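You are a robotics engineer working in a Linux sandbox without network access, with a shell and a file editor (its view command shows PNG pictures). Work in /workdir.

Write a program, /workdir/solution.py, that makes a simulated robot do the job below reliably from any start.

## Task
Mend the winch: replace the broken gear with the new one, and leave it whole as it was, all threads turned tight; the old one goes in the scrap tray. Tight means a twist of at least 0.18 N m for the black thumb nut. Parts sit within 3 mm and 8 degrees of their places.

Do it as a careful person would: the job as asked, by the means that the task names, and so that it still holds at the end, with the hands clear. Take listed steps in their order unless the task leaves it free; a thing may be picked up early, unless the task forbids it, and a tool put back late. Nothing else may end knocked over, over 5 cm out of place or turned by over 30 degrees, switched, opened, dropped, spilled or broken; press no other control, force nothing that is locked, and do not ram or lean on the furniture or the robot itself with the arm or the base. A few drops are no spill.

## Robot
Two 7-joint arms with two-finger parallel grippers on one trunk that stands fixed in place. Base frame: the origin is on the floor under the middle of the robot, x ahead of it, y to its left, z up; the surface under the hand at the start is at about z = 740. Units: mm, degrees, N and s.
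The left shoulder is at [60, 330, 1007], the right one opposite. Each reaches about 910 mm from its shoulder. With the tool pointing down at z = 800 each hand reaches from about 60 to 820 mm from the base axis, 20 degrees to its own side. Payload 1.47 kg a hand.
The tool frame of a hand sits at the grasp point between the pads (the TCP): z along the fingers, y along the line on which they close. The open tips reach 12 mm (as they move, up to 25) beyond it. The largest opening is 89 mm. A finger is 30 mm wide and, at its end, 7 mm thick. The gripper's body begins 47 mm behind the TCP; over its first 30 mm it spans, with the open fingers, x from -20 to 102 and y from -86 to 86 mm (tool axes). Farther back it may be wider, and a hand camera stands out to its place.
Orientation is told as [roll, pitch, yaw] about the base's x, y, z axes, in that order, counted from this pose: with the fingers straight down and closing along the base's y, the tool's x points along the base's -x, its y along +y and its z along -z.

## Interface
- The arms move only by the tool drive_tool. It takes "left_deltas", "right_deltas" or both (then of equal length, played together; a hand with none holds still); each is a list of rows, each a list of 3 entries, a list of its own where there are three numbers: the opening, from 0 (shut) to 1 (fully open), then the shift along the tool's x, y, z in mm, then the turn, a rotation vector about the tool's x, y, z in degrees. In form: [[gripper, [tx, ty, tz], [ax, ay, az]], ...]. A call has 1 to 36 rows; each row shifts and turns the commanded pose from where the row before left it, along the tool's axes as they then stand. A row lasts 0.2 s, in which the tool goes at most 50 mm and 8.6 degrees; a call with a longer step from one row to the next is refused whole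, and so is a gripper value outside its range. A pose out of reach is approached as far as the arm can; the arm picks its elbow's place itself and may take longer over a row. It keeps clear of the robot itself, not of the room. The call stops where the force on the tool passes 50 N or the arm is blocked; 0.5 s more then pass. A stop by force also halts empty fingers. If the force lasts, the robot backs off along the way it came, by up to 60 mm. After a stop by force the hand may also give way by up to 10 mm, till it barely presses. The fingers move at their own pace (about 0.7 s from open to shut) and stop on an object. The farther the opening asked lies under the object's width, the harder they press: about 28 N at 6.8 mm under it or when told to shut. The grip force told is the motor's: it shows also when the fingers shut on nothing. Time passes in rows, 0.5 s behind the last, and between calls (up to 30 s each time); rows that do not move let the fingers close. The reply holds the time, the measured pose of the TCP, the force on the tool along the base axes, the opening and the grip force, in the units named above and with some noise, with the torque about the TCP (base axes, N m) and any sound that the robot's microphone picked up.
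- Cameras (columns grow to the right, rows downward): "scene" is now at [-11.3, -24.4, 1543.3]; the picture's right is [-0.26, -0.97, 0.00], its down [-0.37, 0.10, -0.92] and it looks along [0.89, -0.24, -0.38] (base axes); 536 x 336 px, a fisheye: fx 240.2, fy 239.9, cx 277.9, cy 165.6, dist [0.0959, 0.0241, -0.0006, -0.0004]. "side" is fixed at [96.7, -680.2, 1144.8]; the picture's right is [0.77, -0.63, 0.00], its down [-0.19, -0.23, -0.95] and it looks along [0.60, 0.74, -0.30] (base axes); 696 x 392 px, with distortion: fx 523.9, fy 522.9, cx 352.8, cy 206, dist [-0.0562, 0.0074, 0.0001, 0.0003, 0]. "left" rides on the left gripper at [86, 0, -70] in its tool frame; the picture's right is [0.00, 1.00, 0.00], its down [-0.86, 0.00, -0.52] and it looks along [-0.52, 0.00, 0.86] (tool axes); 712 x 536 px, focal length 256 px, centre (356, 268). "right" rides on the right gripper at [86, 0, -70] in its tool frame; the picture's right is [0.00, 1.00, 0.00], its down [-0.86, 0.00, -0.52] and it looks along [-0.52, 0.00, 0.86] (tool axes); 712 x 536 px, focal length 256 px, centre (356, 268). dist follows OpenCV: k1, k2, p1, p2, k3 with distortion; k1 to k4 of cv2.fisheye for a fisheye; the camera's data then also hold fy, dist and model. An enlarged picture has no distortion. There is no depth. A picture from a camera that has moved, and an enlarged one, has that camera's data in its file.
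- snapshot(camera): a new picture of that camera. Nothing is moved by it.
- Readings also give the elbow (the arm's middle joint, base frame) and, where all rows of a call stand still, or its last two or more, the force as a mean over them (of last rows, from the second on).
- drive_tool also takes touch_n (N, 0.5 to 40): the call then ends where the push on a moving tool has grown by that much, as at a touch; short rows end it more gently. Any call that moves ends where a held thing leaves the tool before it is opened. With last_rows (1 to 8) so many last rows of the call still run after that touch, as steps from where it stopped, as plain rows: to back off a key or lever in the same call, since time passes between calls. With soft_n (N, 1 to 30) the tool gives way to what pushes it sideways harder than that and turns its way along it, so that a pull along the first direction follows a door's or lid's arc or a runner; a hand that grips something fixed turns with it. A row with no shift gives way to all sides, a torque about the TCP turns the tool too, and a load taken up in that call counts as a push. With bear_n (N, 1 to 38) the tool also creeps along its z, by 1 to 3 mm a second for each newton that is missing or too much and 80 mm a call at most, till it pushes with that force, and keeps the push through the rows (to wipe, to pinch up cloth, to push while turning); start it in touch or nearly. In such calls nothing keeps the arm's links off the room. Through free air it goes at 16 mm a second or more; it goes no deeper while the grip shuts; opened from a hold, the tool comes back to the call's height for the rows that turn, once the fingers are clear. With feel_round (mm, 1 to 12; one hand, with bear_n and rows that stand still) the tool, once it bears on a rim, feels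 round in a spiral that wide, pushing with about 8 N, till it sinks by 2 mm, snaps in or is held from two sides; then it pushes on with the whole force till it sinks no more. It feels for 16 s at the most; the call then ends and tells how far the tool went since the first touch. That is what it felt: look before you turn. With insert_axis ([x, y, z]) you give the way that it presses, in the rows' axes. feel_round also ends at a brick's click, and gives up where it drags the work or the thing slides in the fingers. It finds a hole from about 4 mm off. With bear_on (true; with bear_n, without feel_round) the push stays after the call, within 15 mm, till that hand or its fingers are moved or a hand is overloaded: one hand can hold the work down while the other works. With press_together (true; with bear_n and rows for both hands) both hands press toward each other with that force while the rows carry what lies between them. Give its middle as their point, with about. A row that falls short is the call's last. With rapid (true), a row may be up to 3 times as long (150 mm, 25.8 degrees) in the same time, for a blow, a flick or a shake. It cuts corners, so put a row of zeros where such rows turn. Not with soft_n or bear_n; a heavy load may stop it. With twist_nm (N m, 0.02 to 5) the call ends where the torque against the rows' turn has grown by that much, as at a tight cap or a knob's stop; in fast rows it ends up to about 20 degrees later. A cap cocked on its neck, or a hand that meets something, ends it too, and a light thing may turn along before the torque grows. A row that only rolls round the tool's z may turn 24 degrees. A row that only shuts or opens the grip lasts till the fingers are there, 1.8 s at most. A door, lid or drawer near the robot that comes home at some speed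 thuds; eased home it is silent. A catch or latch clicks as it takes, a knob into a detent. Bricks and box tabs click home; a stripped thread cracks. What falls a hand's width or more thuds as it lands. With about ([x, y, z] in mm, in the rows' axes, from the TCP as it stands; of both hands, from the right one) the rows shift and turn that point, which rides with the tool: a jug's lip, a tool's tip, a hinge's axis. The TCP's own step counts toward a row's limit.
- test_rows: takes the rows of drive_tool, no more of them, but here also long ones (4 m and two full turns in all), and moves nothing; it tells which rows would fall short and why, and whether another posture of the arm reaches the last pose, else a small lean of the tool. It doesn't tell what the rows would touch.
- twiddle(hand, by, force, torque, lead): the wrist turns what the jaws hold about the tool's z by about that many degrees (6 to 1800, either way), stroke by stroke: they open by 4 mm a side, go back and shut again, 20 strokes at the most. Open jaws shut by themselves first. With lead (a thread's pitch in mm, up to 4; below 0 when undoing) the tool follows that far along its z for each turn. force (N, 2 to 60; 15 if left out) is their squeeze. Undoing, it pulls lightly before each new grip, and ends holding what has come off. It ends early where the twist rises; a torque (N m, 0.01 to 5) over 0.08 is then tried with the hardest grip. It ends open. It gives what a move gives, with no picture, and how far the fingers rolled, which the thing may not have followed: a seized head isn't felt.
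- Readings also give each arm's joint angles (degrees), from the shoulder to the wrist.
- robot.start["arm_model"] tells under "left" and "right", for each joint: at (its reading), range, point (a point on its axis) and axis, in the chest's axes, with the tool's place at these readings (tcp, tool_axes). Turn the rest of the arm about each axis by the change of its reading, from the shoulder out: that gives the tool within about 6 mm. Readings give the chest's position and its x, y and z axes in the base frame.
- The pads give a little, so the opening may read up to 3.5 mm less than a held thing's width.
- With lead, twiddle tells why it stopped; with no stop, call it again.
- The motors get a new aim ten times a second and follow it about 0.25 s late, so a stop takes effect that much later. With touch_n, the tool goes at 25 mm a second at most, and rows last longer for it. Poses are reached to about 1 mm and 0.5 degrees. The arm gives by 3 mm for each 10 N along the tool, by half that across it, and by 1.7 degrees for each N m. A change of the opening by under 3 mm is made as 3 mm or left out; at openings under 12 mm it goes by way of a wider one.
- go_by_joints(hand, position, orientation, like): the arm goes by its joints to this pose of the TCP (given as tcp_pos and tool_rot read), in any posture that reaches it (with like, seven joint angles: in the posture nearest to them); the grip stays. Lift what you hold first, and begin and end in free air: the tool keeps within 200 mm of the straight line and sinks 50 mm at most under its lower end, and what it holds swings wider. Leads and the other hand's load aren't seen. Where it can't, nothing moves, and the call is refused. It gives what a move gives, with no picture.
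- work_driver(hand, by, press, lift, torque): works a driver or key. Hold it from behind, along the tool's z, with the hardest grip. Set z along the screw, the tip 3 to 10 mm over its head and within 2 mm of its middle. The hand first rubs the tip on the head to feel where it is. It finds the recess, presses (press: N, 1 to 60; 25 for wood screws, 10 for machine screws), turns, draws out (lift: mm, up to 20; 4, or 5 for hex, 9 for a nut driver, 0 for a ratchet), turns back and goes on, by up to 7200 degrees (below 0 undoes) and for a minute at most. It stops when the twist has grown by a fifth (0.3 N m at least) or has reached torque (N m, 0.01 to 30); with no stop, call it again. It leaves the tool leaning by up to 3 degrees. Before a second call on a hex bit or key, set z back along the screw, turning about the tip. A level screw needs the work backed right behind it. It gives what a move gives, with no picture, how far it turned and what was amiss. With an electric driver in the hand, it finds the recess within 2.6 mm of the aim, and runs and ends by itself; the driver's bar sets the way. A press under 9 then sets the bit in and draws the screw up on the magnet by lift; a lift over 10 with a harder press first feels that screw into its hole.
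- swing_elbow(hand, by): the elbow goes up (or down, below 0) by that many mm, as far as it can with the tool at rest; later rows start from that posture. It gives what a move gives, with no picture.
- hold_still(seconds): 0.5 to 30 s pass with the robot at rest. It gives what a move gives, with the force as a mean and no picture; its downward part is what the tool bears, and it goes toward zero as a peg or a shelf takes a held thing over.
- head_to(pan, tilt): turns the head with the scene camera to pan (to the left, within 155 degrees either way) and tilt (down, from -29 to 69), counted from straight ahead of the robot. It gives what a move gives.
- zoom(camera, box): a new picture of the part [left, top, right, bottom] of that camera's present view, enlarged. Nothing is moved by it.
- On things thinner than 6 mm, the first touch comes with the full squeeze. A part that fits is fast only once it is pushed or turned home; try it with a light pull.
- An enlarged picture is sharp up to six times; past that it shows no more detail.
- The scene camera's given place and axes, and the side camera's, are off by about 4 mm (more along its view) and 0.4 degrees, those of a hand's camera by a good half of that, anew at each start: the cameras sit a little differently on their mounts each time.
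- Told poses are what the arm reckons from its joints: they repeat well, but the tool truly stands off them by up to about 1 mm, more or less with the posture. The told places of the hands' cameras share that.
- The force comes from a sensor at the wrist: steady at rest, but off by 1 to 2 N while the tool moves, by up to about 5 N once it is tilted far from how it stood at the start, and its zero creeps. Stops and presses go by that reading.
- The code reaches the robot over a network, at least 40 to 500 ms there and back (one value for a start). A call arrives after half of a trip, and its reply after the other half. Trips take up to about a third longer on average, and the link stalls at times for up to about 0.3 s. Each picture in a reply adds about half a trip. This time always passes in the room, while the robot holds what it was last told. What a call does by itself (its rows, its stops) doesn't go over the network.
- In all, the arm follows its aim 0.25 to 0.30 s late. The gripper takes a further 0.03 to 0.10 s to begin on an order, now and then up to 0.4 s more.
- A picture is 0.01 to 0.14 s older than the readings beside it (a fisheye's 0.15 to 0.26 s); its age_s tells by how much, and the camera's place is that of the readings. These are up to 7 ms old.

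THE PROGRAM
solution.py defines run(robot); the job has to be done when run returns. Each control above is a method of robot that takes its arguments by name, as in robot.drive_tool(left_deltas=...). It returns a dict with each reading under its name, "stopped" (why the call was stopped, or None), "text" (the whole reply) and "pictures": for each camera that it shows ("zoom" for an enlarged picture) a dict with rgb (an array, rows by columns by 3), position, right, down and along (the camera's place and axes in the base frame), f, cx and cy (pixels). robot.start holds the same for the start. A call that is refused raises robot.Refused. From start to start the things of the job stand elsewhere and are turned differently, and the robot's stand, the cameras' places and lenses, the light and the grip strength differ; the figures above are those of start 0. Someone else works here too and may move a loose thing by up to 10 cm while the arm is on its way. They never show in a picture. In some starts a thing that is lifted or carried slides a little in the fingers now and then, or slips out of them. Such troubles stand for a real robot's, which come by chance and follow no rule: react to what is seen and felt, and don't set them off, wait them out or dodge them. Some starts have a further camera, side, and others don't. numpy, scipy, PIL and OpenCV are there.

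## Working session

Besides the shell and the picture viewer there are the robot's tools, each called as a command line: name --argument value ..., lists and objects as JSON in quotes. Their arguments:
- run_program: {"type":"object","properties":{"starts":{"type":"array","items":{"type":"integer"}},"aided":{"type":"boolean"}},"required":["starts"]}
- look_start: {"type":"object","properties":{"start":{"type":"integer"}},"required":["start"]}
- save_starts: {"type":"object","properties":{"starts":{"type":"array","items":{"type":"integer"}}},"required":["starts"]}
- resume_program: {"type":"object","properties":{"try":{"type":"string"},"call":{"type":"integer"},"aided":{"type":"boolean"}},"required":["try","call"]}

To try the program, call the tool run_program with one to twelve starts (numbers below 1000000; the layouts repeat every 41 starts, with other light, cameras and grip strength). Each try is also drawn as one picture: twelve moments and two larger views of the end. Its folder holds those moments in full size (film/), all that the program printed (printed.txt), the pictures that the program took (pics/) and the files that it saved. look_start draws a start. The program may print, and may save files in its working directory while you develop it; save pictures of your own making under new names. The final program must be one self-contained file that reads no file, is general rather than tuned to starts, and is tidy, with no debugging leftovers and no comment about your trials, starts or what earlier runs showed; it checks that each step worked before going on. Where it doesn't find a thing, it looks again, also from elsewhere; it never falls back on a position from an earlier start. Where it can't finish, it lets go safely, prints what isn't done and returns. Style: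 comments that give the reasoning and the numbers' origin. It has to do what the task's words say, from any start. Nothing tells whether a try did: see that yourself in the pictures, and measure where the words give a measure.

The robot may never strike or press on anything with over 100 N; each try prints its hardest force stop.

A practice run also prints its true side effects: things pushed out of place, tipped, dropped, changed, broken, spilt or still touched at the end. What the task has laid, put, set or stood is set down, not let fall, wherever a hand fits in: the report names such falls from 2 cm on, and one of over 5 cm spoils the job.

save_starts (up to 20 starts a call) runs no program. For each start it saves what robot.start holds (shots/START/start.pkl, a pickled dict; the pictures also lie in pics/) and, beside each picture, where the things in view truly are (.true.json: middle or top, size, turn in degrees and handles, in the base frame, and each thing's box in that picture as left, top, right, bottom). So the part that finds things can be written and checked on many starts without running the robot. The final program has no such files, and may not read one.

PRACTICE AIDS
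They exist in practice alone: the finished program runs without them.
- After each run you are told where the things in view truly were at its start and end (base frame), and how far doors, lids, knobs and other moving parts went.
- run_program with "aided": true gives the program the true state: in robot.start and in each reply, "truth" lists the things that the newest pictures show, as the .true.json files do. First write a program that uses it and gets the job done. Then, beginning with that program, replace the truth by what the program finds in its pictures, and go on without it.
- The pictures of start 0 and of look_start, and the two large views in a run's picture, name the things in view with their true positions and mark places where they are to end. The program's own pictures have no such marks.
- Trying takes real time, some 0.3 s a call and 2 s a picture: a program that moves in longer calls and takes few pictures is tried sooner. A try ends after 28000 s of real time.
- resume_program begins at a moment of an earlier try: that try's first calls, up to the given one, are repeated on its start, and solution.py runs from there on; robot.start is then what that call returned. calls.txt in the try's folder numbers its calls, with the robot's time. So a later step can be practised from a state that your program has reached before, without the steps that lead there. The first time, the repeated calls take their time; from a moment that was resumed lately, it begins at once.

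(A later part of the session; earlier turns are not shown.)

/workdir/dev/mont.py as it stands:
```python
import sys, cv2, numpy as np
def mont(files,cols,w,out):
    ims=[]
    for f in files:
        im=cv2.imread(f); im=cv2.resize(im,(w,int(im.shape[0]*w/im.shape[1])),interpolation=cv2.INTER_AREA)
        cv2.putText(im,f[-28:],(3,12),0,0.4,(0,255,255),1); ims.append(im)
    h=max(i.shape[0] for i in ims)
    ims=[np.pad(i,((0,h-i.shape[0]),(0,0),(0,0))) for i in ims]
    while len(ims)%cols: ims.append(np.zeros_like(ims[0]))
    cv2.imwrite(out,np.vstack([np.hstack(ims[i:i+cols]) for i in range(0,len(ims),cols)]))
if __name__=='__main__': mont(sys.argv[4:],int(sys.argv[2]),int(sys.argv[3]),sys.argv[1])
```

View /workdir/dev/m.png

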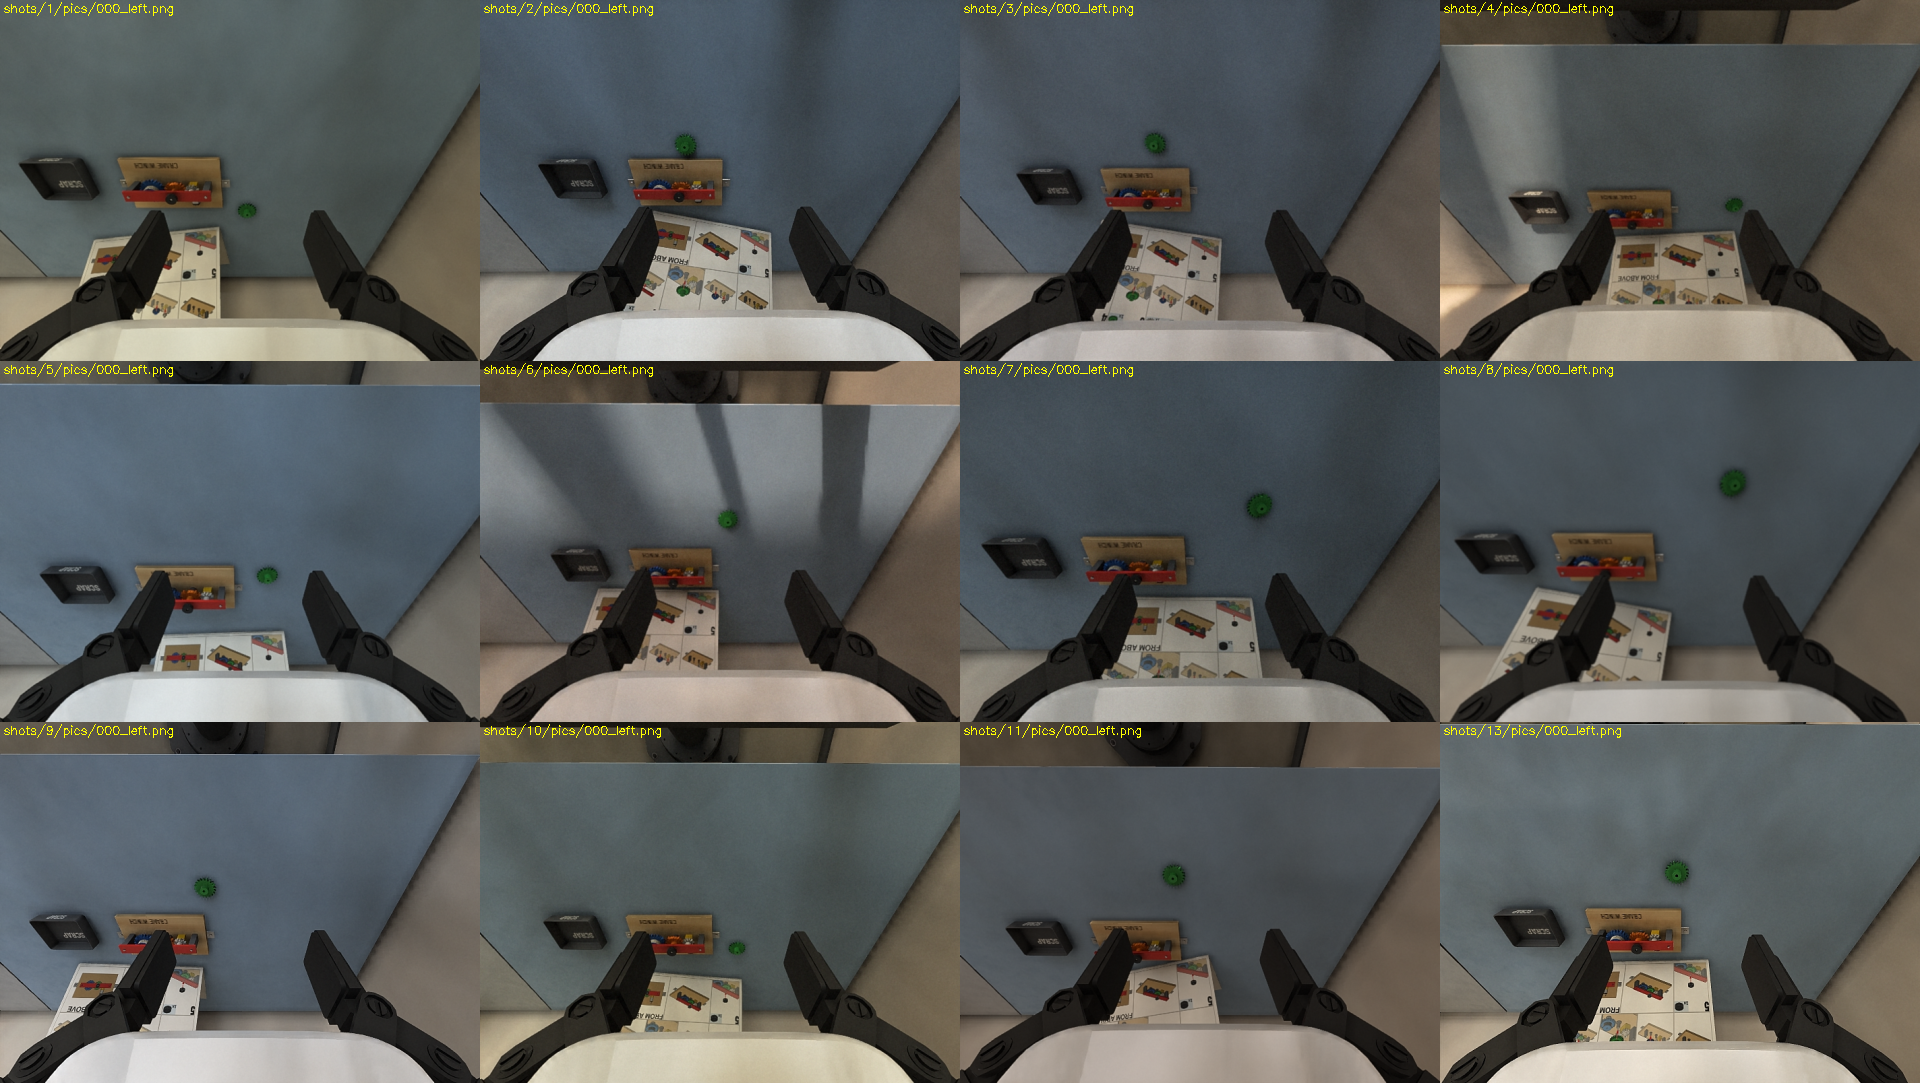

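```bash
cd /workdir; cat > dev/lib.py <<'E'
import numpy as np, cv2, pickle
from scipy.spatial.transform import Rotation as Rot
DOWN = np.diag([-1.0, 1.0, -1.0])
def rot_of(rpy): return Rot.from_euler('xyz', rpy, degrees=True).as_matrix() @ DOWN
class Arm:
    def __init__(s, robot, name, st):
        s.r=robot; s.n=name; s.st=st; s.g=st['last'][name+'_grip_width']/89
        s.g=min(1,max(0,s.g))
    @property
    def p(s): return np.array(s.st['last'][s.n+'_tcp_pos'])
    @property
    def R(s): return rot_of(s.st['last'][s.n+'_tool_rot'])
    @property
    def F(s): return np.array(s.st['last'][s.n+'_ft_force'])
    @property
    def w(s): return s.st['last'][s.n+'_grip_width']
    def drive(s, rows, **k):
        o=s.r.drive_tool(**{s.n+'_deltas':rows}, **k); s.st['last']=o; return o
    def rows(s,p,R,step=40,ang=8,p0=None,R0=None):
        p0=s.p if p0 is None else p0; R0=s.R if R0 is None else R0
        rv=Rot.from_matrix(R0.T@R).as_rotvec(degrees=True)
        n=int(max(1,np.ceil(np.linalg.norm(p-p0)/step),np.ceil(np.linalg.norm(rv)/ang)))
        rows=[];Rc=R0
        for i in range(n):
            rows.append([float(s.g),(Rc.T@(p-p0)/n).tolist(),(rv/n).tolist()])
            Rc=Rc@Rot.from_rotvec(rv/n,degrees=True).as_matrix()
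        return rows
    def go(s,p,rpy=None,step=40,**k):
        R=s.R if rpy is None else rot_of(rpy)
        rows=s.rows(np.array(p,float),R,step)
        for i in range(0,len(rows),36):
            o=s.drive(rows[i:i+36],**k)
        s.show('go',o)
        return o
    def grip(s,mm,n=1):
        s.g=mm/89
        o=s.drive([[s.g,[0,0,0],[0,0,0]]]*n); s.show('grip',o); return o
    def show(s,tag,o):
        print(tag,'t',o['time_s'],o[s.n+'_tcp_pos'],o[s.n+'_tool_rot'],'F',o[s.n+'_ft_force'],'T',o[s.n+'_ft_torque'],'w',o[s.n+'_grip_width'],o[s.n+'_grip_force'],'stop',o['stopped'],'pics',list(o.get('pictures',{})))
def project(pic,P):
    d=np.asarray(P,float)-pic['position']
    z=d@pic['along']
    return np.stack([pic['cx']+pic['f']*(d@pic['right'])/z,pic['cy']+pic['f']*(d@pic['down'])/z],-1)
E
cat dev/lib.py > solution.py; cat >> solution.py <<'E'
def run(robot):
    st={'last':robot.start}
    L=Arm(robot,'left',st); R=Arm(robot,'right',st)
    R.go([400,-350,1070],[0,0,0])
    o=L.go([600,0,950],[0,0,0]); print(o['text'])
    o=robot.snapshot(camera='left'); print(o['text'],list(o))
    o=robot.zoom(camera='left',box=[200,170,500,380]); print(o['text'],{k:v for k,v in o['pictures']['zoom'].items() if k!='rgb'})
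    L.go([690,0,900],[0,0,0])
    robot.snapshot(camera='left')
    robot.zoom(camera='left',box=[200,60,500,280])
    L.go([590,0,850],[0,0,0])
    robot.snapshot(camera='left')
    L.go([580,0,800],[0,-30,0])
    robot.snapshot(camera='left')
    robot.zoom(camera='left',box=[200,100,500,320])
    L.go([500,0,900],[0,0,0])
    L.go([660,308,850],[0,0,0])
    robot.snapshot(camera='left')
    robot.zoom(camera='left',box=[290,150,420,280])
    robot.zoom(camera='side',box=[380,100,630,330])
    robot.zoom(camera='side',box=[280,210,420,310])
    robot.head_to(pan=0,tilt=40)
    robot.zoom(camera='scene',box=[200,120,360,260])
E
```

```text
(no output)
```

run_program --starts '[0]' --aided true

```text
start 0: the program ran to its end; ended at 19 s after 20 calls; force stops 0; side effects: none; picture: runs/003_start0/film.png
truly, at the start (base frame, mm): motor pinion middle [646.0, 41.0, 784.0], turned -90.0 degrees; winch drum middle [646.0, -55.0, 784.0], turned -90.0 degrees; new gear middle [663.0, 308.0, 751.0], turned 4.0 degrees; red bridge plate middle [646.0, -13.0, 799.0], turned -90.0 degrees; black thumb nut middle [646.0, 0.0, 808.0], turned -90.0 degrees; broken gear middle [648.0, 0.0, 784.0], turned -90.0 degrees; scrap top [626.0, -290.0, 744.0], turned -90.0 degrees; scrap tray middle [626.0, -290.0, 755.0], turned -90.0 degrees
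truly, at the end (base frame, mm): motor pinion middle [646.0, 41.0, 784.0], turned -90.0 degrees; winch drum middle [646.0, -55.0, 784.0], turned -90.0 degrees; new gear middle [663.0, 308.0, 751.0], turned 4.0 degrees; red bridge plate middle [646.0, -13.0, 799.0], turned -90.0 degrees; black thumb nut middle [646.0, 0.0, 808.0], turned -90.0 degrees; broken gear middle [648.0, 0.0, 784.0], turned -90.0 degrees; scrap top [626.0, -290.0, 744.0], turned -90.0 degrees; scrap tray middle [626.0, -290.0, 755.0], turned -90.0 degrees
go t 1.6 [399.5, -350.4, 1069.4] [0.2, -0.1, 0.1] F [0.1, 0.1, -0.4] T [-0.02, 0.02, 0.0] w 88.9 0.0 stop None pics []
go t 4.7 [601.0, 0.4, 950.8] [0.0, 0.0, 0.0] F [-0.1, 0.1, -0.2] T [-0.03, -0.02, 0.0] w 88.9 0.1 stop None pics []
time_s: 4.7
left_tcp_pos: [601.0, 0.4, 950.8]
left_tool_rot: [0.0, 0.0, 0.0]
left_ft_force: [-0.1, 0.1, -0.2]
left_ft_torque: [-0.03, -0.02, 0.0]
left_grip_width: 88.9
left_grip_force: 0.1
left_joint angles: [38.0, 34.2, -9.8, 72.6, 5.8, 73.6, -151.7]
left_elbow: [229.2, 208.9, 1220.0]
right_tcp_pos: [399.8, -350.0, 1069.8]
right_tool_rot: [0.0, -0.1, 0.0]
right_ft_force: [-0.1, -0.4, -0.6]
right_ft_torque: [0.07, -0.02, 0.0]
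right_grip_width: 88.9
right_grip_force: 0.1
right_joint angles: [67.2, -47.8, -46.1, 123.3, -32.4, 93.3, -149.9]
right_elbow: [20.1, -522.2, 1231.0]
left joints allow a turn about the tool's z of: [30.0, -350.0]
chest position: [-0.1, 0.1, 1007.1]
chest axes: [[1.0, 0.0, 0.0], [0.0, 1.0, 0.0], [0.0, 0.0, 1.0]]
head pan, tilt: [-15.1, 22.4]
taken ['stopped', 'text', 'taken', 'truth', 'pictures']
2.37 times; it has an f, cx and cy of its own {'position': array([5.149e+02, 3.000e-01, 1.021e+03]), 'right': array([-2.0e-04,  1.0e+00, -1.1e-03]), 'down': array([8.562e-01, 8.000e-04, 5.166e-01]), 'along': array([ 5.166e-01, -8.000e-04, -8.562e-01]), 'f': 608.6, 'cx': 370.2, 'cy': 251.4, 'age_s': 0.023}
go t 6.7 [688.1, 0.8, 899.6] [0.0, 0.1, 0.2] F [0.2, -0.1, -0.3] T [0.03, 0.02, 0.0] w 88.9 0.1 stop None pics []
go t 9.3 [592.1, -0.5, 849.0] [0.0, 0.0, -0.3] F [0.2, 0.2, -0.1] T [-0.02, 0.03, 0.0] w 88.9 0.1 stop None pics []
go t 11.2 [580.0, -0.1, 800.1] [-0.1, -29.9, 0.1] F [-0.4, -0.8, 0.2] T [0.1, -0.04, 0.06] w 88.9 0.1 stop None pics []
go t 13.1 [499.4, -0.3, 898.8] [0.2, -0.2, -0.1] F [0.0, 0.2, -0.6] T [-0.02, 0.01, 0.0] w 88.9 0.1 stop None pics []
go t 16.3 [658.9, 307.2, 851.0] [0.0, 0.1, -0.1] F [0.0, 0.1, 0.1] T [-0.01, 0.0, -0.01] w 88.9 0.1 stop None pics []
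```

```bash
cd /workdir; ls runs/003_start0 runs/003_start0/pics runs/003_start0/film; cat runs/003_start0/calls.txt
```

```text
runs/003_start0:
calls.txt
film
film.png
pics
printed.txt
solution.py

runs/003_start0/film:
00_0s.png
01_0s.png
02_5s.png
03_5s.png
04_5s.png
05_11s.png
06_11s.png
07_16s.png
08_16s.png
09_16s.png
10_19s.png
11_19s.png

runs/003_start0/pics:
000_left.json
000_left.png
000_right.json
000_right.png
000_scene.json
000_scene.png
000_side.json
000_side.png
003_left.json
003_left.png
004_zoom.json
004_zoom.png
007_left.json
007_left.png
008_zoom.json
008_zoom.png
010_left.json
010_left.png
013_left.json
013_left.png
014_zoom.json
014_zoom.png
018_left.json
018_left.png
019_zoom.json
019_zoom.png
020_zoom.json
020_zoom.png
021_zoom.json
021_zoom.png
023_zoom.json
023_zoom.png
1 1.6 s drive_tool
2 4.7 s drive_tool
3 4.8 s snapshot
4 5.0 s zoom
5 6.7 s drive_tool
6 6.8 s snapshot
7 7.0 s zoom
8 9.3 s drive_tool
9 9.5 s snapshot
10 11.2 s drive_tool
11 11.3 s snapshot
12 11.5 s zoom
13 13.1 s drive_tool
14 16.3 s drive_tool
15 16.5 s snapshot
16 16.7 s zoom
17 16.9 s zoom
18 17.1 s zoom
19 18.5 s head_to
20 18.7 s zoom
```

View /workdir/runs/003_start0/pics/004_zoom.png

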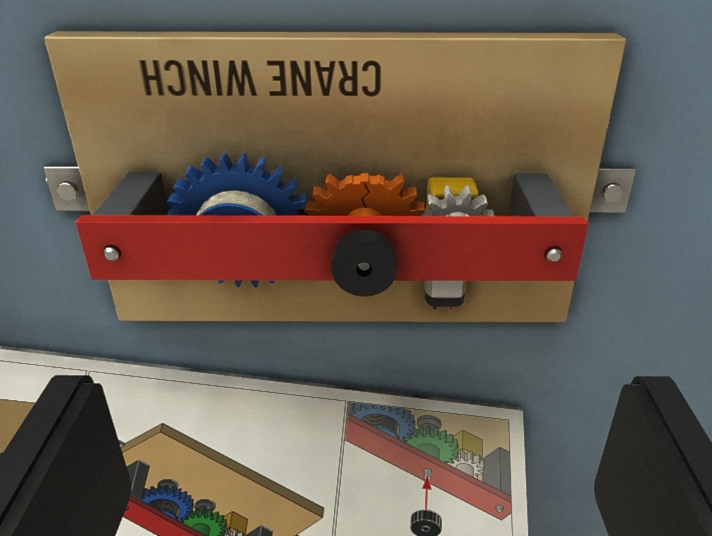

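View /workdir/runs/003_start0/pics/008_zoom.png

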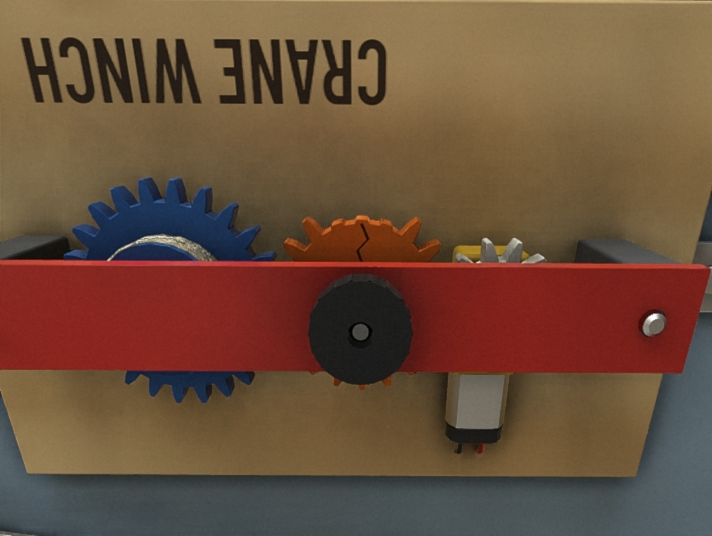

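View /workdir/runs/003_start0/pics/014_zoom.png

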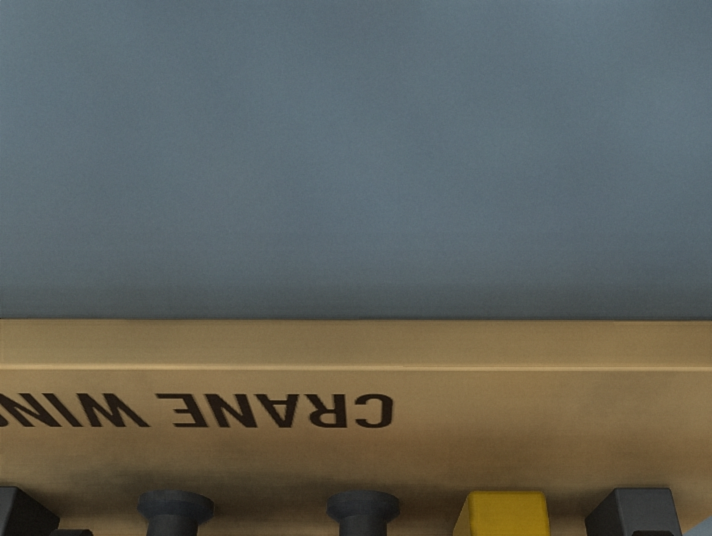

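View /workdir/runs/003_start0/pics/019_zoom.png

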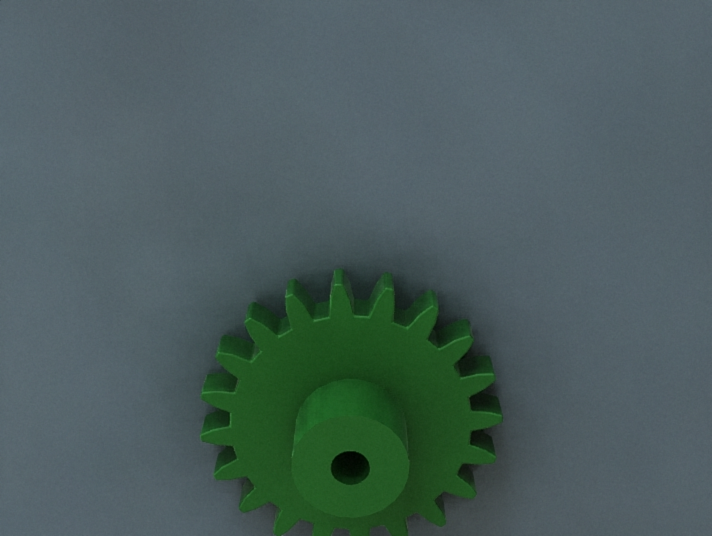

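View /workdir/runs/003_start0/pics/020_zoom.png

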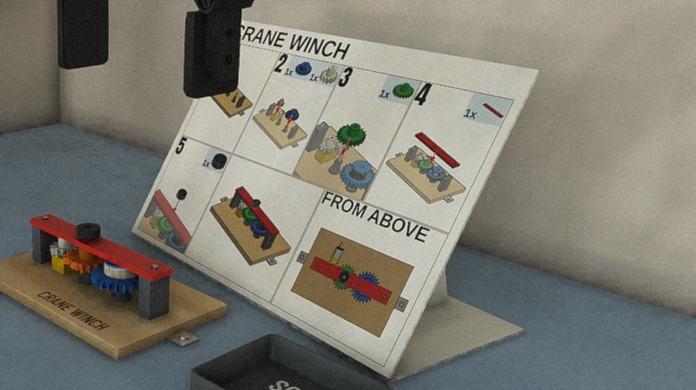

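```bash
cd /workdir; cat dev/lib.py > solution.py; cat >> solution.py <<'E'
def run(robot):
    st={'last':robot.start}
    L=Arm(robot,'left',st); R=Arm(robot,'right',st)
    R.go([400,-350,1070],[0,0,0])
    L.go([480,100,800],[0,0,0])
    for w in (89,70,50,36,26,18,0):
        L.grip(w)
        robot.snapshot(camera='left')
        L.go([480,100,770],[0,0,0])
        o=L.drive([[L.g,[0,0,1],[0,0,0]]]*25,touch_n=3); L.show('touch',o)
        if w==89: print(o['text'])
        L.go([480,100,790],[0,0,0])
    L.grip(44)
    L.go([480,100,880],[0,0,0])
    L.go([646,0,880],[0,60*0,60])
    L.go([646,0,880],[0,0,60])
    L.go([646,0,829],[0,0,60],step=15)
    robot.snapshot(camera='left')
    o=robot.twiddle(hand='left',by=-1800,lead=-1.0); st['last']=o; print(o['text']); print([t for t in robot.snapshot(camera='left')['truth'] if 'nut' in t['name']])
    robot.zoom(camera='side',box=[280,170,420,290])
E
```

```text
(no output)
```

run_program --starts '[0]' --aided true

```text
start 0: the program ran to its end; ended at 117 s after 46 calls; force stops 0; side effects: none; picture: runs/004_start0/film.png
truly, at the start (base frame, mm): motor pinion middle [646.0, 41.0, 784.0], turned -90.0 degrees; winch drum middle [646.0, -55.0, 784.0], turned -90.0 degrees; new gear middle [663.0, 308.0, 751.0], turned 4.0 degrees; red bridge plate middle [646.0, -13.0, 799.0], turned -90.0 degrees; black thumb nut middle [646.0, 0.0, 808.0], turned -90.0 degrees; broken gear middle [648.0, 0.0, 784.0], turned -90.0 degrees; scrap top [626.0, -290.0, 744.0], turned -90.0 degrees; scrap tray middle [626.0, -290.0, 755.0], turned -90.0 degrees
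truly, at the end (base frame, mm): motor pinion middle [646.0, 41.0, 784.0], turned -90.0 degrees; winch drum middle [646.0, -55.0, 784.0], turned -90.0 degrees; new gear middle [663.0, 308.0, 751.0], turned 4.0 degrees; red bridge plate middle [646.0, -13.0, 799.0], turned -90.0 degrees; black thumb nut middle [646.0, 0.0, 811.0], turned 174.0 degrees; broken gear middle [648.0, 0.0, 784.0], turned -90.0 degrees; scrap top [626.0, -290.0, 744.0], turned -90.0 degrees; winch leaflet middle [857.0, -125.0, 873.0], turned -99.0 degrees; scrap tray middle [626.0, -290.0, 755.0], turned -90.0 degrees
 18.0 0.0 stop stopped in row 6 (left hand): the force on the tool changed by as much as was asked; the commanded pose now lies on the row's line, as far along as the tool got pics []
go t 38.4 [479.3, 100.4, 789.2] [0.0, -0.2, 0.2] F [-0.1, 0.0, 0.1] T [0.01, -0.01, 0.0] w 18.0 0.0 stop None pics []
grip t 39.5 [479.4, 99.7, 789.7] [0.0, -0.2, 0.2] F [0.2, 0.1, 0.1] T [0.0, 0.03, -0.01] w 0.0 22.7 stop None pics []
go t 40.6 [481.0, 100.1, 770.4] [0.0, -0.2, 0.3] F [0.0, -0.3, 0.0] T [0.04, 0.0, 0.0] w 0.0 22.7 stop None pics []
touch t 42.8 [480.5, 100.4, 764.5] [0.0, -0.1, 0.2] F [-0.1, -0.1, 0.9] T [0.02, -0.02, 0.0] w 0.0 22.0 stop stopped in row 8 (left hand): the force on the tool changed by as much as was asked; the commanded pose now lies on the row's line, as far along as the tool got pics []
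go t 43.6 [479.0, 99.7, 789.3] [0.2, 0.3, -0.3] F [0.1, 0.2, 0.1] T [-0.02, 0.01, 0.0] w 0.0 22.4 stop None pics []
grip t 44.9 [479.4, 99.4, 789.7] [0.2, 0.3, -0.3] F [0.1, 0.0, -0.2] T [0.01, 0.01, -0.01] w 44.0 0.0 stop None pics []
go t 46.1 [479.8, 101.2, 880.0] [0.0, 0.0, 0.2] F [-0.2, 0.4, -0.6] T [-0.06, -0.02, -0.01] w 44.0 0.1 stop None pics []
go t 48.5 [646.3, -1.1, 881.1] [-0.1, 0.2, 60.2] F [0.2, 0.0, -0.3] T [0.0, 0.02, -0.01] w 44.0 0.0 stop None pics []
go t 49.4 [646.1, 0.2, 879.5] [-0.1, -0.1, 59.7] F [-0.1, 0.6, 0.0] T [-0.07, -0.02, -0.01] w 44.0 0.0 stop None pics []
go t 50.8 [645.4, 0.2, 829.3] [0.0, 0.0, 59.7] F [0.0, 0.1, 0.4] T [-0.03, 0.01, -0.01] w 44.0 0.0 stop None pics []
time_s: 116.4
left_tcp_pos: [644.9, -0.2, 832.1]
left_tool_rot: [-0.4, 0.1, -29.3]
left_ft_force: [0.0, 0.0, -0.2]
left_mean force: [0.03, 0.03, -0.19]
left_ft_torque: [0.0, -0.02, -0.01]
left_grip_width: 38.5
left_grip_force: 0.1
left_joint angles: [47.3, 52.6, -30.2, 66.7, 26.1, 67.2, 167.7]
left_elbow: [255.9, 157.0, 1149.0]
right_tcp_pos: [399.9, -349.8, 1069.7]
right_tool_rot: [0.0, -0.1, 0.0]
right_ft_force: [-0.1, -0.1, -0.1]
right_mean force: [-0.16, -0.09, -0.31]
right_ft_torque: [0.01, -0.01, -0.01]
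right_grip_width: 88.9
right_grip_force: 0.1
right_joint angles: [67.1, -47.7, -46.1, 123.4, -32.3, 93.2, -149.9]
right_elbow: [20.1, -522.2, 1231.0]
chest position: [-0.1, 0.1, 1007.1]
chest axes: [[1.0, 0.0, 0.0], [0.0, 1.0, 0.0], [0.0, 0.0, 1.0]]
head pan, tilt: [-15.1, 22.4]
fingers rolled: -990.0
strokes: 6
[{'name': 'black thumb nut', 'centre': [646.0, 0.0, 811.0], 'size': [26.0, 26.0, 13.0], 'yaw': 174.0, 'tilt': 0, 'foot_top_z': [805.0, 818.0]}]
```

```bash
cd /workdir; grep -a "^touch" runs/004_start0/printed.txt | cut -c1-140; sed -n 6,32p runs/004_start0/printed.txt | cut -c1-200; ls runs/004_start0/pics | grep png | tr '\n' ' '
```

```text
touch t 10.4 [480.6, 99.9, 752.5] [0.0, 0.0, 0.1] F [0.2, 0.2, 0.2] T [-0.04, 0.02, 0.0] w 88.9 0.1 stop stopped in row 20 (left hand): the 
touch t 16.8 [479.6, 99.4, 758.6] [0.0, 0.0, 0.0] F [-0.3, 0.0, 0.3] T [0.0, -0.04, 0.01] w 70.0 0.0 stop stopped in row 14 (left hand): the
touch t 22.2 [480.3, 100.1, 762.9] [0.0, 0.1, 0.1] F [0.2, 0.1, 0.3] T [-0.01, -0.01, 0.01] w 49.9 0.0 stop stopped in row 9 (left hand): th
touch t 27.5 [480.2, 100.1, 764.7] [0.0, 0.1, 0.1] F [0.0, -0.1, 0.4] T [0.03, 0.03, 0.0] w 36.1 0.0 stop stopped in row 8 (left hand): the 
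touch t 32.5 [480.5, 99.5, 765.1] [0.0, -0.2, -0.3] F [0.0, 0.2, 0.4] T [-0.02, -0.01, -0.01] w 26.0 0.1 stop stopped in row 7 (left hand): 
touch t 37.5 [480.0, 100.3, 765.3] [0.1, 0.2, -0.3] F [-0.3, 0.0, 0.5] T [-0.01, -0.02, -0.01] w 18.0 0.0 stop stopped in row 6 (left hand):
touch t 42.8 [480.5, 100.4, 764.5] [0.0, -0.1, 0.2] F [-0.1, -0.1, 0.9] T [0.02, -0.02, 0.0] w 0.0 22.0 stop stopped in row 8 (left hand): t
time_s: 10.4
left_tcp_pos: [480.6, 99.9, 752.5]
left_tool_rot: [0.0, 0.0, 0.1]
left_ft_force: [0.2, 0.2, 0.2]
left_ft_torque: [-0.04, 0.02, 0.0]
left_grip_width: 88.9
left_grip_force: 0.1
left_joint angles: [39.2, 23.6, -10.2, 126.4, 8.1, 30.6, -157.1]
left_elbow: [193.2, 232.9, 1255.0]
right_tcp_pos: [399.9, -349.8, 1069.7]
right_tool_rot: [0.0, -0.1, 0.0]
right_ft_force: [0.4, -0.4, -0.3]
right_ft_torque: [0.06, 0.06, -0.01]
right_grip_width: 88.9
right_grip_force: 0.0
right_joint angles: [67.2, -47.7, -46.1, 123.3, -32.3, 93.3, -149.9]
right_elbow: [20.1, -522.2, 1231.0]
left joints allow a turn about the tool's z of: [60.0, -360.0]
chest position: [-0.1, 0.1, 1007.1]
chest axes: [[1.0, 0.0, 0.0], [0.0, 1.0, 0.0], [0.0, 0.0, 1.0]]
head pan, tilt: [-15.1, 22.4]
stopped in row 20 (left hand): the force on the tool changed by as much as was asked; the commanded pose now lies on the row's line, as far along as the tool got
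go t 11.3 [478.7, 99.9, 789.0] [0.0, 0.0, 0.0] F [0.1, 0.1, -0.1] T [-0.01, 0.01, 0.0] w 88.9 0.3 stop None pics []
grip t 12.4 [479.4, 100.0, 789.5] [0.0, 0.0, 0.0] F [0.0, 0.1, 0.0] T [-0.01, 0.0, 0.0] w 70.0 0.1 stop None pics []
go t 13.4 [480.4, 99.8, 770.5] [0.0, 0.0, 0.1] F [0.2, 0.0, -0.2] T [0.01, 0.03, -0.01] w 70.0 0.0 stop None pics []
touch t 16.8 [479.6, 99.4, 758.6] [0.0, 0.0, 0.0] F [-0.3, 0.0, 0.3] T [0.0, -0.04, 0.01] w 70.0 0.0 stop stopped in row 14 (left hand): the force on the tool changed by as much as was asked; the comm
go t 17.7 [480.3, 101.2, 790.1] [-0.1, -0.1, 0.0] F [-0.1, 0.0, 0.1] T [0.01, -0.02, 0.01] w 70.0 0.1 stop None pics []
000_left.png 000_right.png 000_scene.png 000_side.png 004_left.png 011_left.png 017_left.png 023_left.png 029_left.png 035_left.png 041_left.png 052_left.png 055_left.png 056_zoom.png 
```

View /workdir/runs/004_start0/film.png

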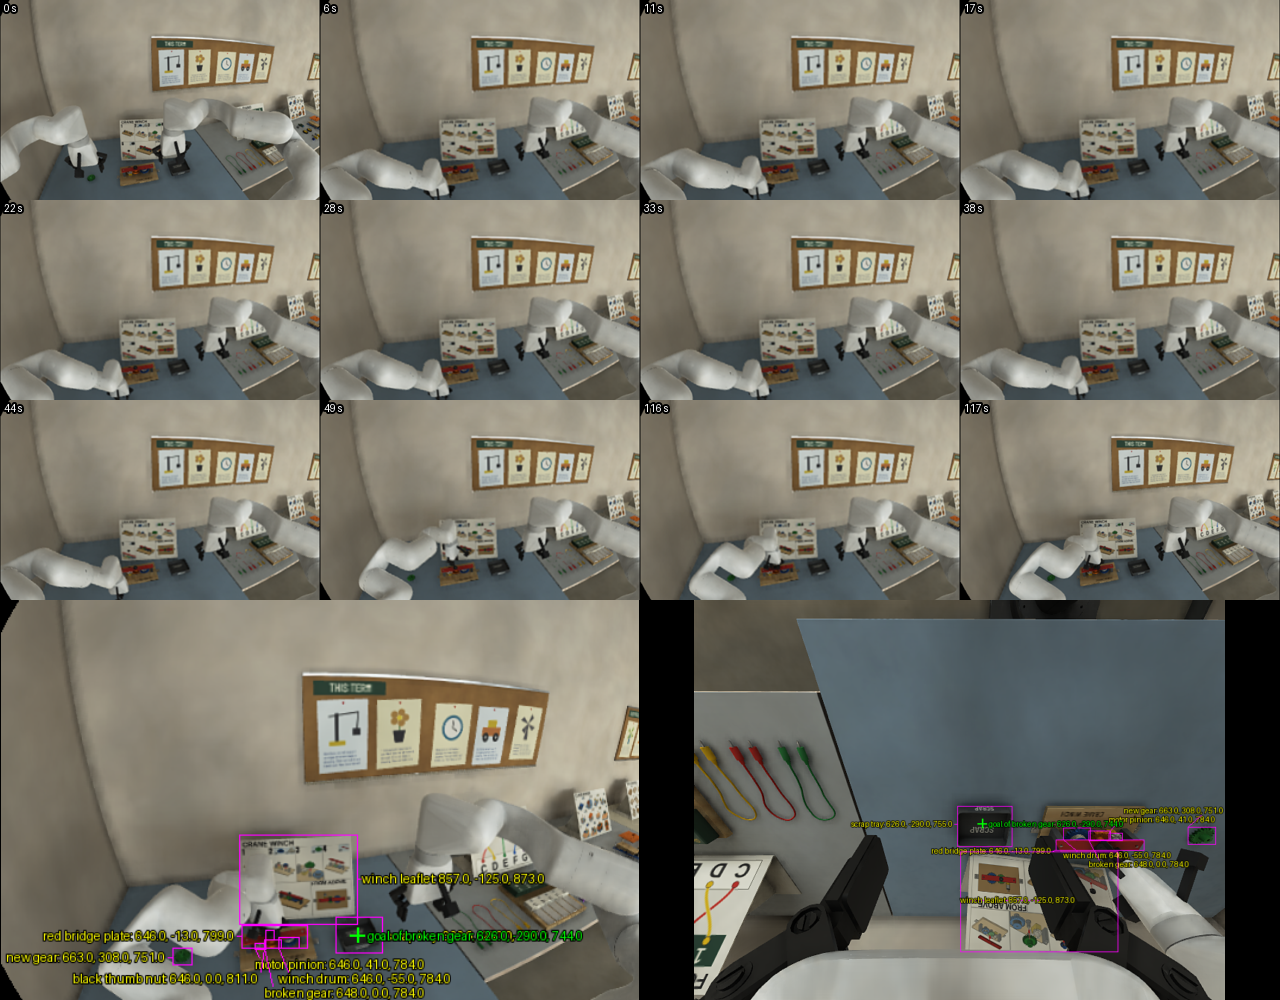

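```bash
cd /workdir; cat dev/lib.py > solution.py; cat >> solution.py <<'E'
def brief(o):
    print(' | '.join(l for l in o['text'].split('\n') if not l.startswith(('right','chest','head','left_elbow'))))
def tr(o,n):
    print([ (t['name'],t.get('centre'),t['yaw'],t.get('tilt')) for t in o['truth'] if any(k in t['name'] for k in n)])
def run(robot):
    st={'last':robot.hold_still(seconds=0.5)}
    L=Arm(robot,'left',st); R=Arm(robot,'right',st)
    for i in range(4):
        o=robot.twiddle(hand='left',by=-1800,lead=-1.0); st['last']=o; brief(o); tr(robot.snapshot(camera='left'),['nut'])
        if L.w<30: break
    L.g=0
    p=L.p
    L.go(p+[0,0,30],step=10)
    # unwind
    q7=o['left_joint angles'][6]
    n=int(abs(q7+140)/20)
    o=L.drive([[0,[0,0,0],[0,0,20]]]*n); brief(o)
    L.go(L.p,[0,0,0])
    robot.snapshot(camera='left')
    robot.zoom(camera='left',box=[256,200,456,400])
    robot.zoom(camera='side',box=[280,170,420,290])
    L.go([500,100,800],[0,0,0])
    L.go([500,100,775],[0,0,0])
    o=L.drive([[L.g,[0,0,1],[0,0,0]]]*25,touch_n=3); L.show('touch',o)
    L.grip(40)
    L.go([500,100,850],[0,0,0])
    tr(robot.snapshot(camera='left'),['nut'])
    robot.zoom(camera='left',box=[296,170,416,260])
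    L.go([646,-13,880],[0,0,90])
    L.grip(44)
    robot.snapshot(camera='left')
    L.go([646,-13,816],[0,0,90],step=15)
    L.grip(0)
    robot.snapshot(camera='left')
    L.go([646,-13,826],[0,0,90],step=3)
    L.go([646,-13,846],[0,0,90],step=5)
    tr(robot.snapshot(camera='left'),['plate','gear'])
    robot.zoom(camera='side',box=[280,170,420,290])
    L.go([450,-13,850],[0,0,90])
    L.go([450,-13,775],[0,0,90])
    o=L.drive([[L.g,[0,0,1],[0,0,0]]]*25,touch_n=3); L.show('touch',o)
    L.grip(44)
    L.go([450,-13,880],[0,0,90])
    tr(robot.snapshot(camera='left'),['plate','gear'])
    L.grip(89)
    L.go([690,-10,930],[0,0,0])
    robot.snapshot(camera='left')
    robot.zoom(camera='left',box=[140,60,570,380])
    robot.zoom(camera='left',box=[290,130,470,265])
    L.go([600,0,850],[0,0,0])
    robot.snapshot(camera='left')
    robot.zoom(camera='left',box=[256,270,456,420])
    L.go([560,0,800],[0,-35,0])
    robot.snapshot(camera='left')
    robot.zoom(camera='left',box=[156,250,556,500])
    robot.zoom(camera='side',box=[280,190,420,310])
E
```

```text
(no output)
```

resume_program --try "004_start0" --call 46 --aided true

```text
start 0: the program ran to its end; ended at 266 s after 46 calls; force stops 0; side effects: none; picture: runs/005_start0/film.png
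truly, at the start (base frame, mm): motor pinion middle [646.0, 41.0, 784.0], turned -90.0 degrees; winch drum middle [646.0, -55.0, 784.0], turned -90.0 degrees; new gear middle [663.0, 308.0, 751.0], turned 4.0 degrees; red bridge plate middle [646.0, -13.0, 799.0], turned -90.0 degrees; black thumb nut middle [646.0, 0.0, 808.0], turned -90.0 degrees; broken gear middle [648.0, 0.0, 784.0], turned -90.0 degrees; scrap top [626.0, -290.0, 744.0], turned -90.0 degrees; scrap tray middle [626.0, -290.0, 755.0], turned -90.0 degrees
truly, at the end (base frame, mm): motor pinion middle [646.0, 41.0, 784.0], turned -90.0 degrees; winch drum middle [646.0, -55.0, 784.0], turned -90.0 degrees; new gear middle [663.0, 308.0, 751.0], turned 4.0 degrees; red bridge plate middle [450.0, -13.0, 743.0], turned -90.0 degrees; black thumb nut middle [500.0, 100.0, 746.0], turned 23.0 degrees; broken gear middle [648.0, 0.0, 784.0], turned -90.0 degrees; scrap top [626.0, -290.0, 744.0], turned -90.0 degrees; scrap tray middle [626.0, -290.0, 755.0], turned -90.0 degrees; winch leaflet middle [857.0, -125.0, 873.0], turned -99.0 degrees
 [-0.05, -0.02, 0.01] w 40.5 0.0 stop None pics []
go t 235.5 [499.2, 100.6, 850.0] [0.2, 0.0, 0.0] F [0.0, 0.1, -0.2] T [-0.03, 0.0, 0.01] w 40.5 0.1 stop None pics []
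[('black thumb nut', [500.0, 100.0, 746.0], 23.0, 0)]
go t 239.1 [646.3, -14.1, 881.0] [-0.1, 0.0, 89.8] F [-0.4, -0.1, 0.1] T [0.0, -0.06, 0.0] w 40.5 0.0 stop None pics []
grip t 240.4 [646.0, -13.6, 880.0] [0.1, 0.1, 89.8] F [-0.4, 0.1, 0.0] T [-0.03, -0.06, 0.01] w 44.4 0.2 stop None pics []
go t 242.3 [646.3, -13.4, 816.5] [0.1, 0.1, 89.9] F [-0.1, 0.6, 0.3] T [-0.1, -0.01, 0.0] w 44.4 0.1 stop None pics []
grip t 243.9 [646.0, -13.5, 816.1] [0.1, 0.1, 89.9] F [-1.0, 0.2, 0.1] T [-0.08, -0.02, 0.04] w 27.9 27.6 stop None pics []
go t 245.5 [646.2, -12.7, 825.5] [-0.1, 0.2, 90.4] F [-1.6, -0.2, -0.3] T [0.02, 0.06, 0.02] w 27.9 27.9 stop None pics []
go t 247.2 [646.0, -13.3, 847.1] [-0.2, 0.1, 89.9] F [0.1, 0.2, -0.1] T [-0.02, 0.01, -0.02] w 27.9 28.1 stop None pics []
[('new gear', [663.0, 308.0, 751.0], 4.0, 0), ('red bridge plate', [647.0, -13.0, 830.0], -90.0, 0), ('broken gear', [648.0, 0.0, 784.0], -90.0, 0)]
go t 250.1 [451.4, -13.0, 849.9] [0.1, -0.4, 90.0] F [-0.1, 0.1, 0.0] T [-0.01, -0.01, 0.0] w 27.9 27.9 stop None pics []
go t 251.3 [449.6, -13.4, 775.7] [0.0, 0.1, 89.9] F [-0.1, 0.0, -0.2] T [-0.01, -0.02, 0.0] w 27.9 27.7 stop None pics []
touch t 254.3 [449.3, -13.4, 765.2] [0.0, 0.1, 89.9] F [-0.4, 0.1, 0.5] T [-0.01, -0.02, 0.0] w 27.9 28.1 stop stopped in row 12 (left hand): the force on the tool changed by as much as was asked; the commanded pose now lies on the row's line, as far along as the tool got pics []
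grip t 255.4 [449.3, -13.4, 765.2] [0.0, 0.1, 89.9] F [-0.2, 0.2, -0.1] T [-0.03, -0.03, 0.0] w 44.0 0.1 stop None pics []
go t 256.6 [450.0, -12.6, 879.8] [0.0, 0.1, 89.9] F [-0.7, 0.5, -0.3] T [-0.06, -0.1, 0.0] w 44.0 0.1 stop None pics []
[('new gear', [663.0, 308.0, 751.0], 4.0, 0), ('red bridge plate', [450.0, -13.0, 743.0], -90.0, 0), ('broken gear', [648.0, 0.0, 784.0], -90.0, 0)]
grip t 258.1 [450.4, -13.0, 880.0] [0.0, 0.1, 89.9] F [0.0, 0.1, 0.1] T [-0.01, 0.0, 0.0] w 88.4 0.1 stop None pics []
go t 261.1 [675.0, -9.9, 927.6] [-0.2, 0.1, 5.5] F [-0.3, 0.1, 0.2] T [-0.03, -0.05, 0.0] w 88.4 0.0 stop None pics []
go t 263.4 [599.2, 0.5, 849.3] [0.5, 0.0, 0.4] F [-0.2, 0.1, -0.4] T [-0.02, -0.02, -0.01] w 88.4 0.0 stop None pics []
go t 265.7 [560.3, -0.4, 799.7] [-0.3, -34.9, -0.2] F [0.0, -0.4, 1.0] T [0.06, 0.09, 0.03] w 88.4 0.1 stop None pics []
```

```bash
cd /workdir; head -16 runs/005_start0/printed.txt | cut -c1-600; ls runs/005_start0/pics | grep png | tr '\n' ' '
```

```text
time_s: 190.6 | left_tcp_pos: [645.3, -0.5, 835.4] | left_tool_rot: [0.1, -0.8, -39.1] | left_ft_force: [0.2, -0.1, 0.2] | left_mean force: [0.16, 0.05, 0.08] | left_ft_torque: [0.0, 0.02, -0.01] | left_grip_width: 37.2 | left_grip_force: 0.0 | left_joint angles: [43.7, 49.9, -23.1, 68.6, 19.5, 64.3, 160.8] | fingers rolled: -890.0 | strokes: 6
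[('black thumb nut', [646.0, 0.0, 814.0], -17.0, 0)]
time_s: 220.9 | left_tcp_pos: [644.8, -0.9, 841.1] | left_tool_rot: [0.4, -0.9, -38.9] | left_ft_force: [-0.1, 0.1, 0.3] | left_ft_torque: [-0.02, -0.02, 0.0] | left_grip_width: 24.0 | left_grip_force: 27.9 | left_joint angles: [43.7, 49.4, -22.8, 68.5, 18.7, 64.7, 161.6] | fingers rolled: -360.0 | strokes: 3 | stopped: it has come off its thread and is still held
[('black thumb nut', [646.0, 0.0, 819.0], -16.0, 1)]
go t 222.4 [644.7, -0.8, 871.7] [0.4, -0.9, -38.9] F [0.0, 0.3, 0.1] T [-0.05, 0.01, 0.0] w 24.0 27.3 stop None pics []
time_s: 226.1 | left_tcp_pos: [644.9, -1.5, 871.0] | left_tool_rot: [-0.5, -0.7, 21.2] | left_ft_force: [-0.1, 0.2, 0.2] | left_ft_torque: [-0.05, 0.0, 0.0] | left_grip_width: 24.0 | left_grip_force: 27.3 | left_joint angles: [12.3, 49.2, 29.4, 65.7, -23.7, 69.8, -118.0] | left joints allow a turn about the tool's z of: [60.0, -320.0]
go t 227.5 [644.9, -0.9, 871.9] [-0.2, -0.2, 0.0] F [-0.4, 0.5, 0.3] T [-0.09, -0.06, 0.01] w 24.0 28.1 stop None pics []
go t 229.8 [500.4, 100.7, 799.8] [0.1, 0.0, 0.0] F [-0.6, -0.1, -0.1] T [0.0, -0.06, 0.0] w 24.0 27.3 stop None pics []
go t 230.6 [499.5, 99.8, 775.8] [0.2, 0.0, 0.0] F [-0.2, 0.3, 0.1] T [-0.06, -0.03, -0.01] w 24.0 27.7 stop None pics []
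touch t 233.2 [500.1, 99.9, 768.3] [0.2, 0.0, 0.0] F [-0.3, 0.3, 0.8] T [-0.05, -0.04, 0.0] w 24.0 27.5 stop stopped in row 10 (left hand): the force on the tool changed by as much as was asked; the commanded pose now lies on the row's line, as far along as the tool got pics []
grip t 234.3 [500.1, 99.9, 768.2] [0.2, 0.0, 0.0] F [-0.2, 0.3, 0.4] T [-0.05, -0.02, 0.01] w 40.5 0.0 stop None pics []
go t 235.5 [499.2, 100.6, 850.0] [0.2, 0.0, 0.0] F [0.0, 0.1, -0.2] T [-0.03, 0.0, 0.01] w 40.5 0.1 stop None pics []
[('black thumb nut', [500.0, 100.0, 746.0], 23.0, 0)]
go t 239.1 [646.3, -14.1, 881.0] [-0.1, 0.0, 89.8] F [-0.4, -0.1, 0.1] T [0.0, -0.06, 0.0] w 40.5 0.0 stop None pics []
grip t 240.4 [646.0, -13.6, 880.0] [0.1, 0.1, 89.8] F [-0.4, 0.1, 0.0] T [-0.03, -0.06, 0.01] w 44.4 0.2 stop None pics []
go t 242.3 [646.3, -13.4, 816.5] [0.1, 0.1, 89.9] F [-0.1, 0.6, 0.3] T [-0.1, -0.01, 0.0] w 44.4 0.1 stop None pics []
057_zoom.png 061_left.png 064_left.png 068_left.png 069_zoom.png 070_zoom.png 077_left.png 078_zoom.png 081_left.png 084_left.png 088_left.png 089_zoom.png 095_left.png 099_left.png 100_zoom.png 101_zoom.png 103_left.png 104_zoom.png 106_left.png 107_zoom.png 108_zoom.png 
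```

```bash
cd /workdir/runs/005_start0/pics; python3 ../../../dev/mont.py ../../../dev/m.png 3 660 068_left.png 069_zoom.png 070_zoom.png 078_zoom.png 081_left.png 088_left.png 089_zoom.png 095_left.png 108_zoom.png
```

```text
(no output)
```

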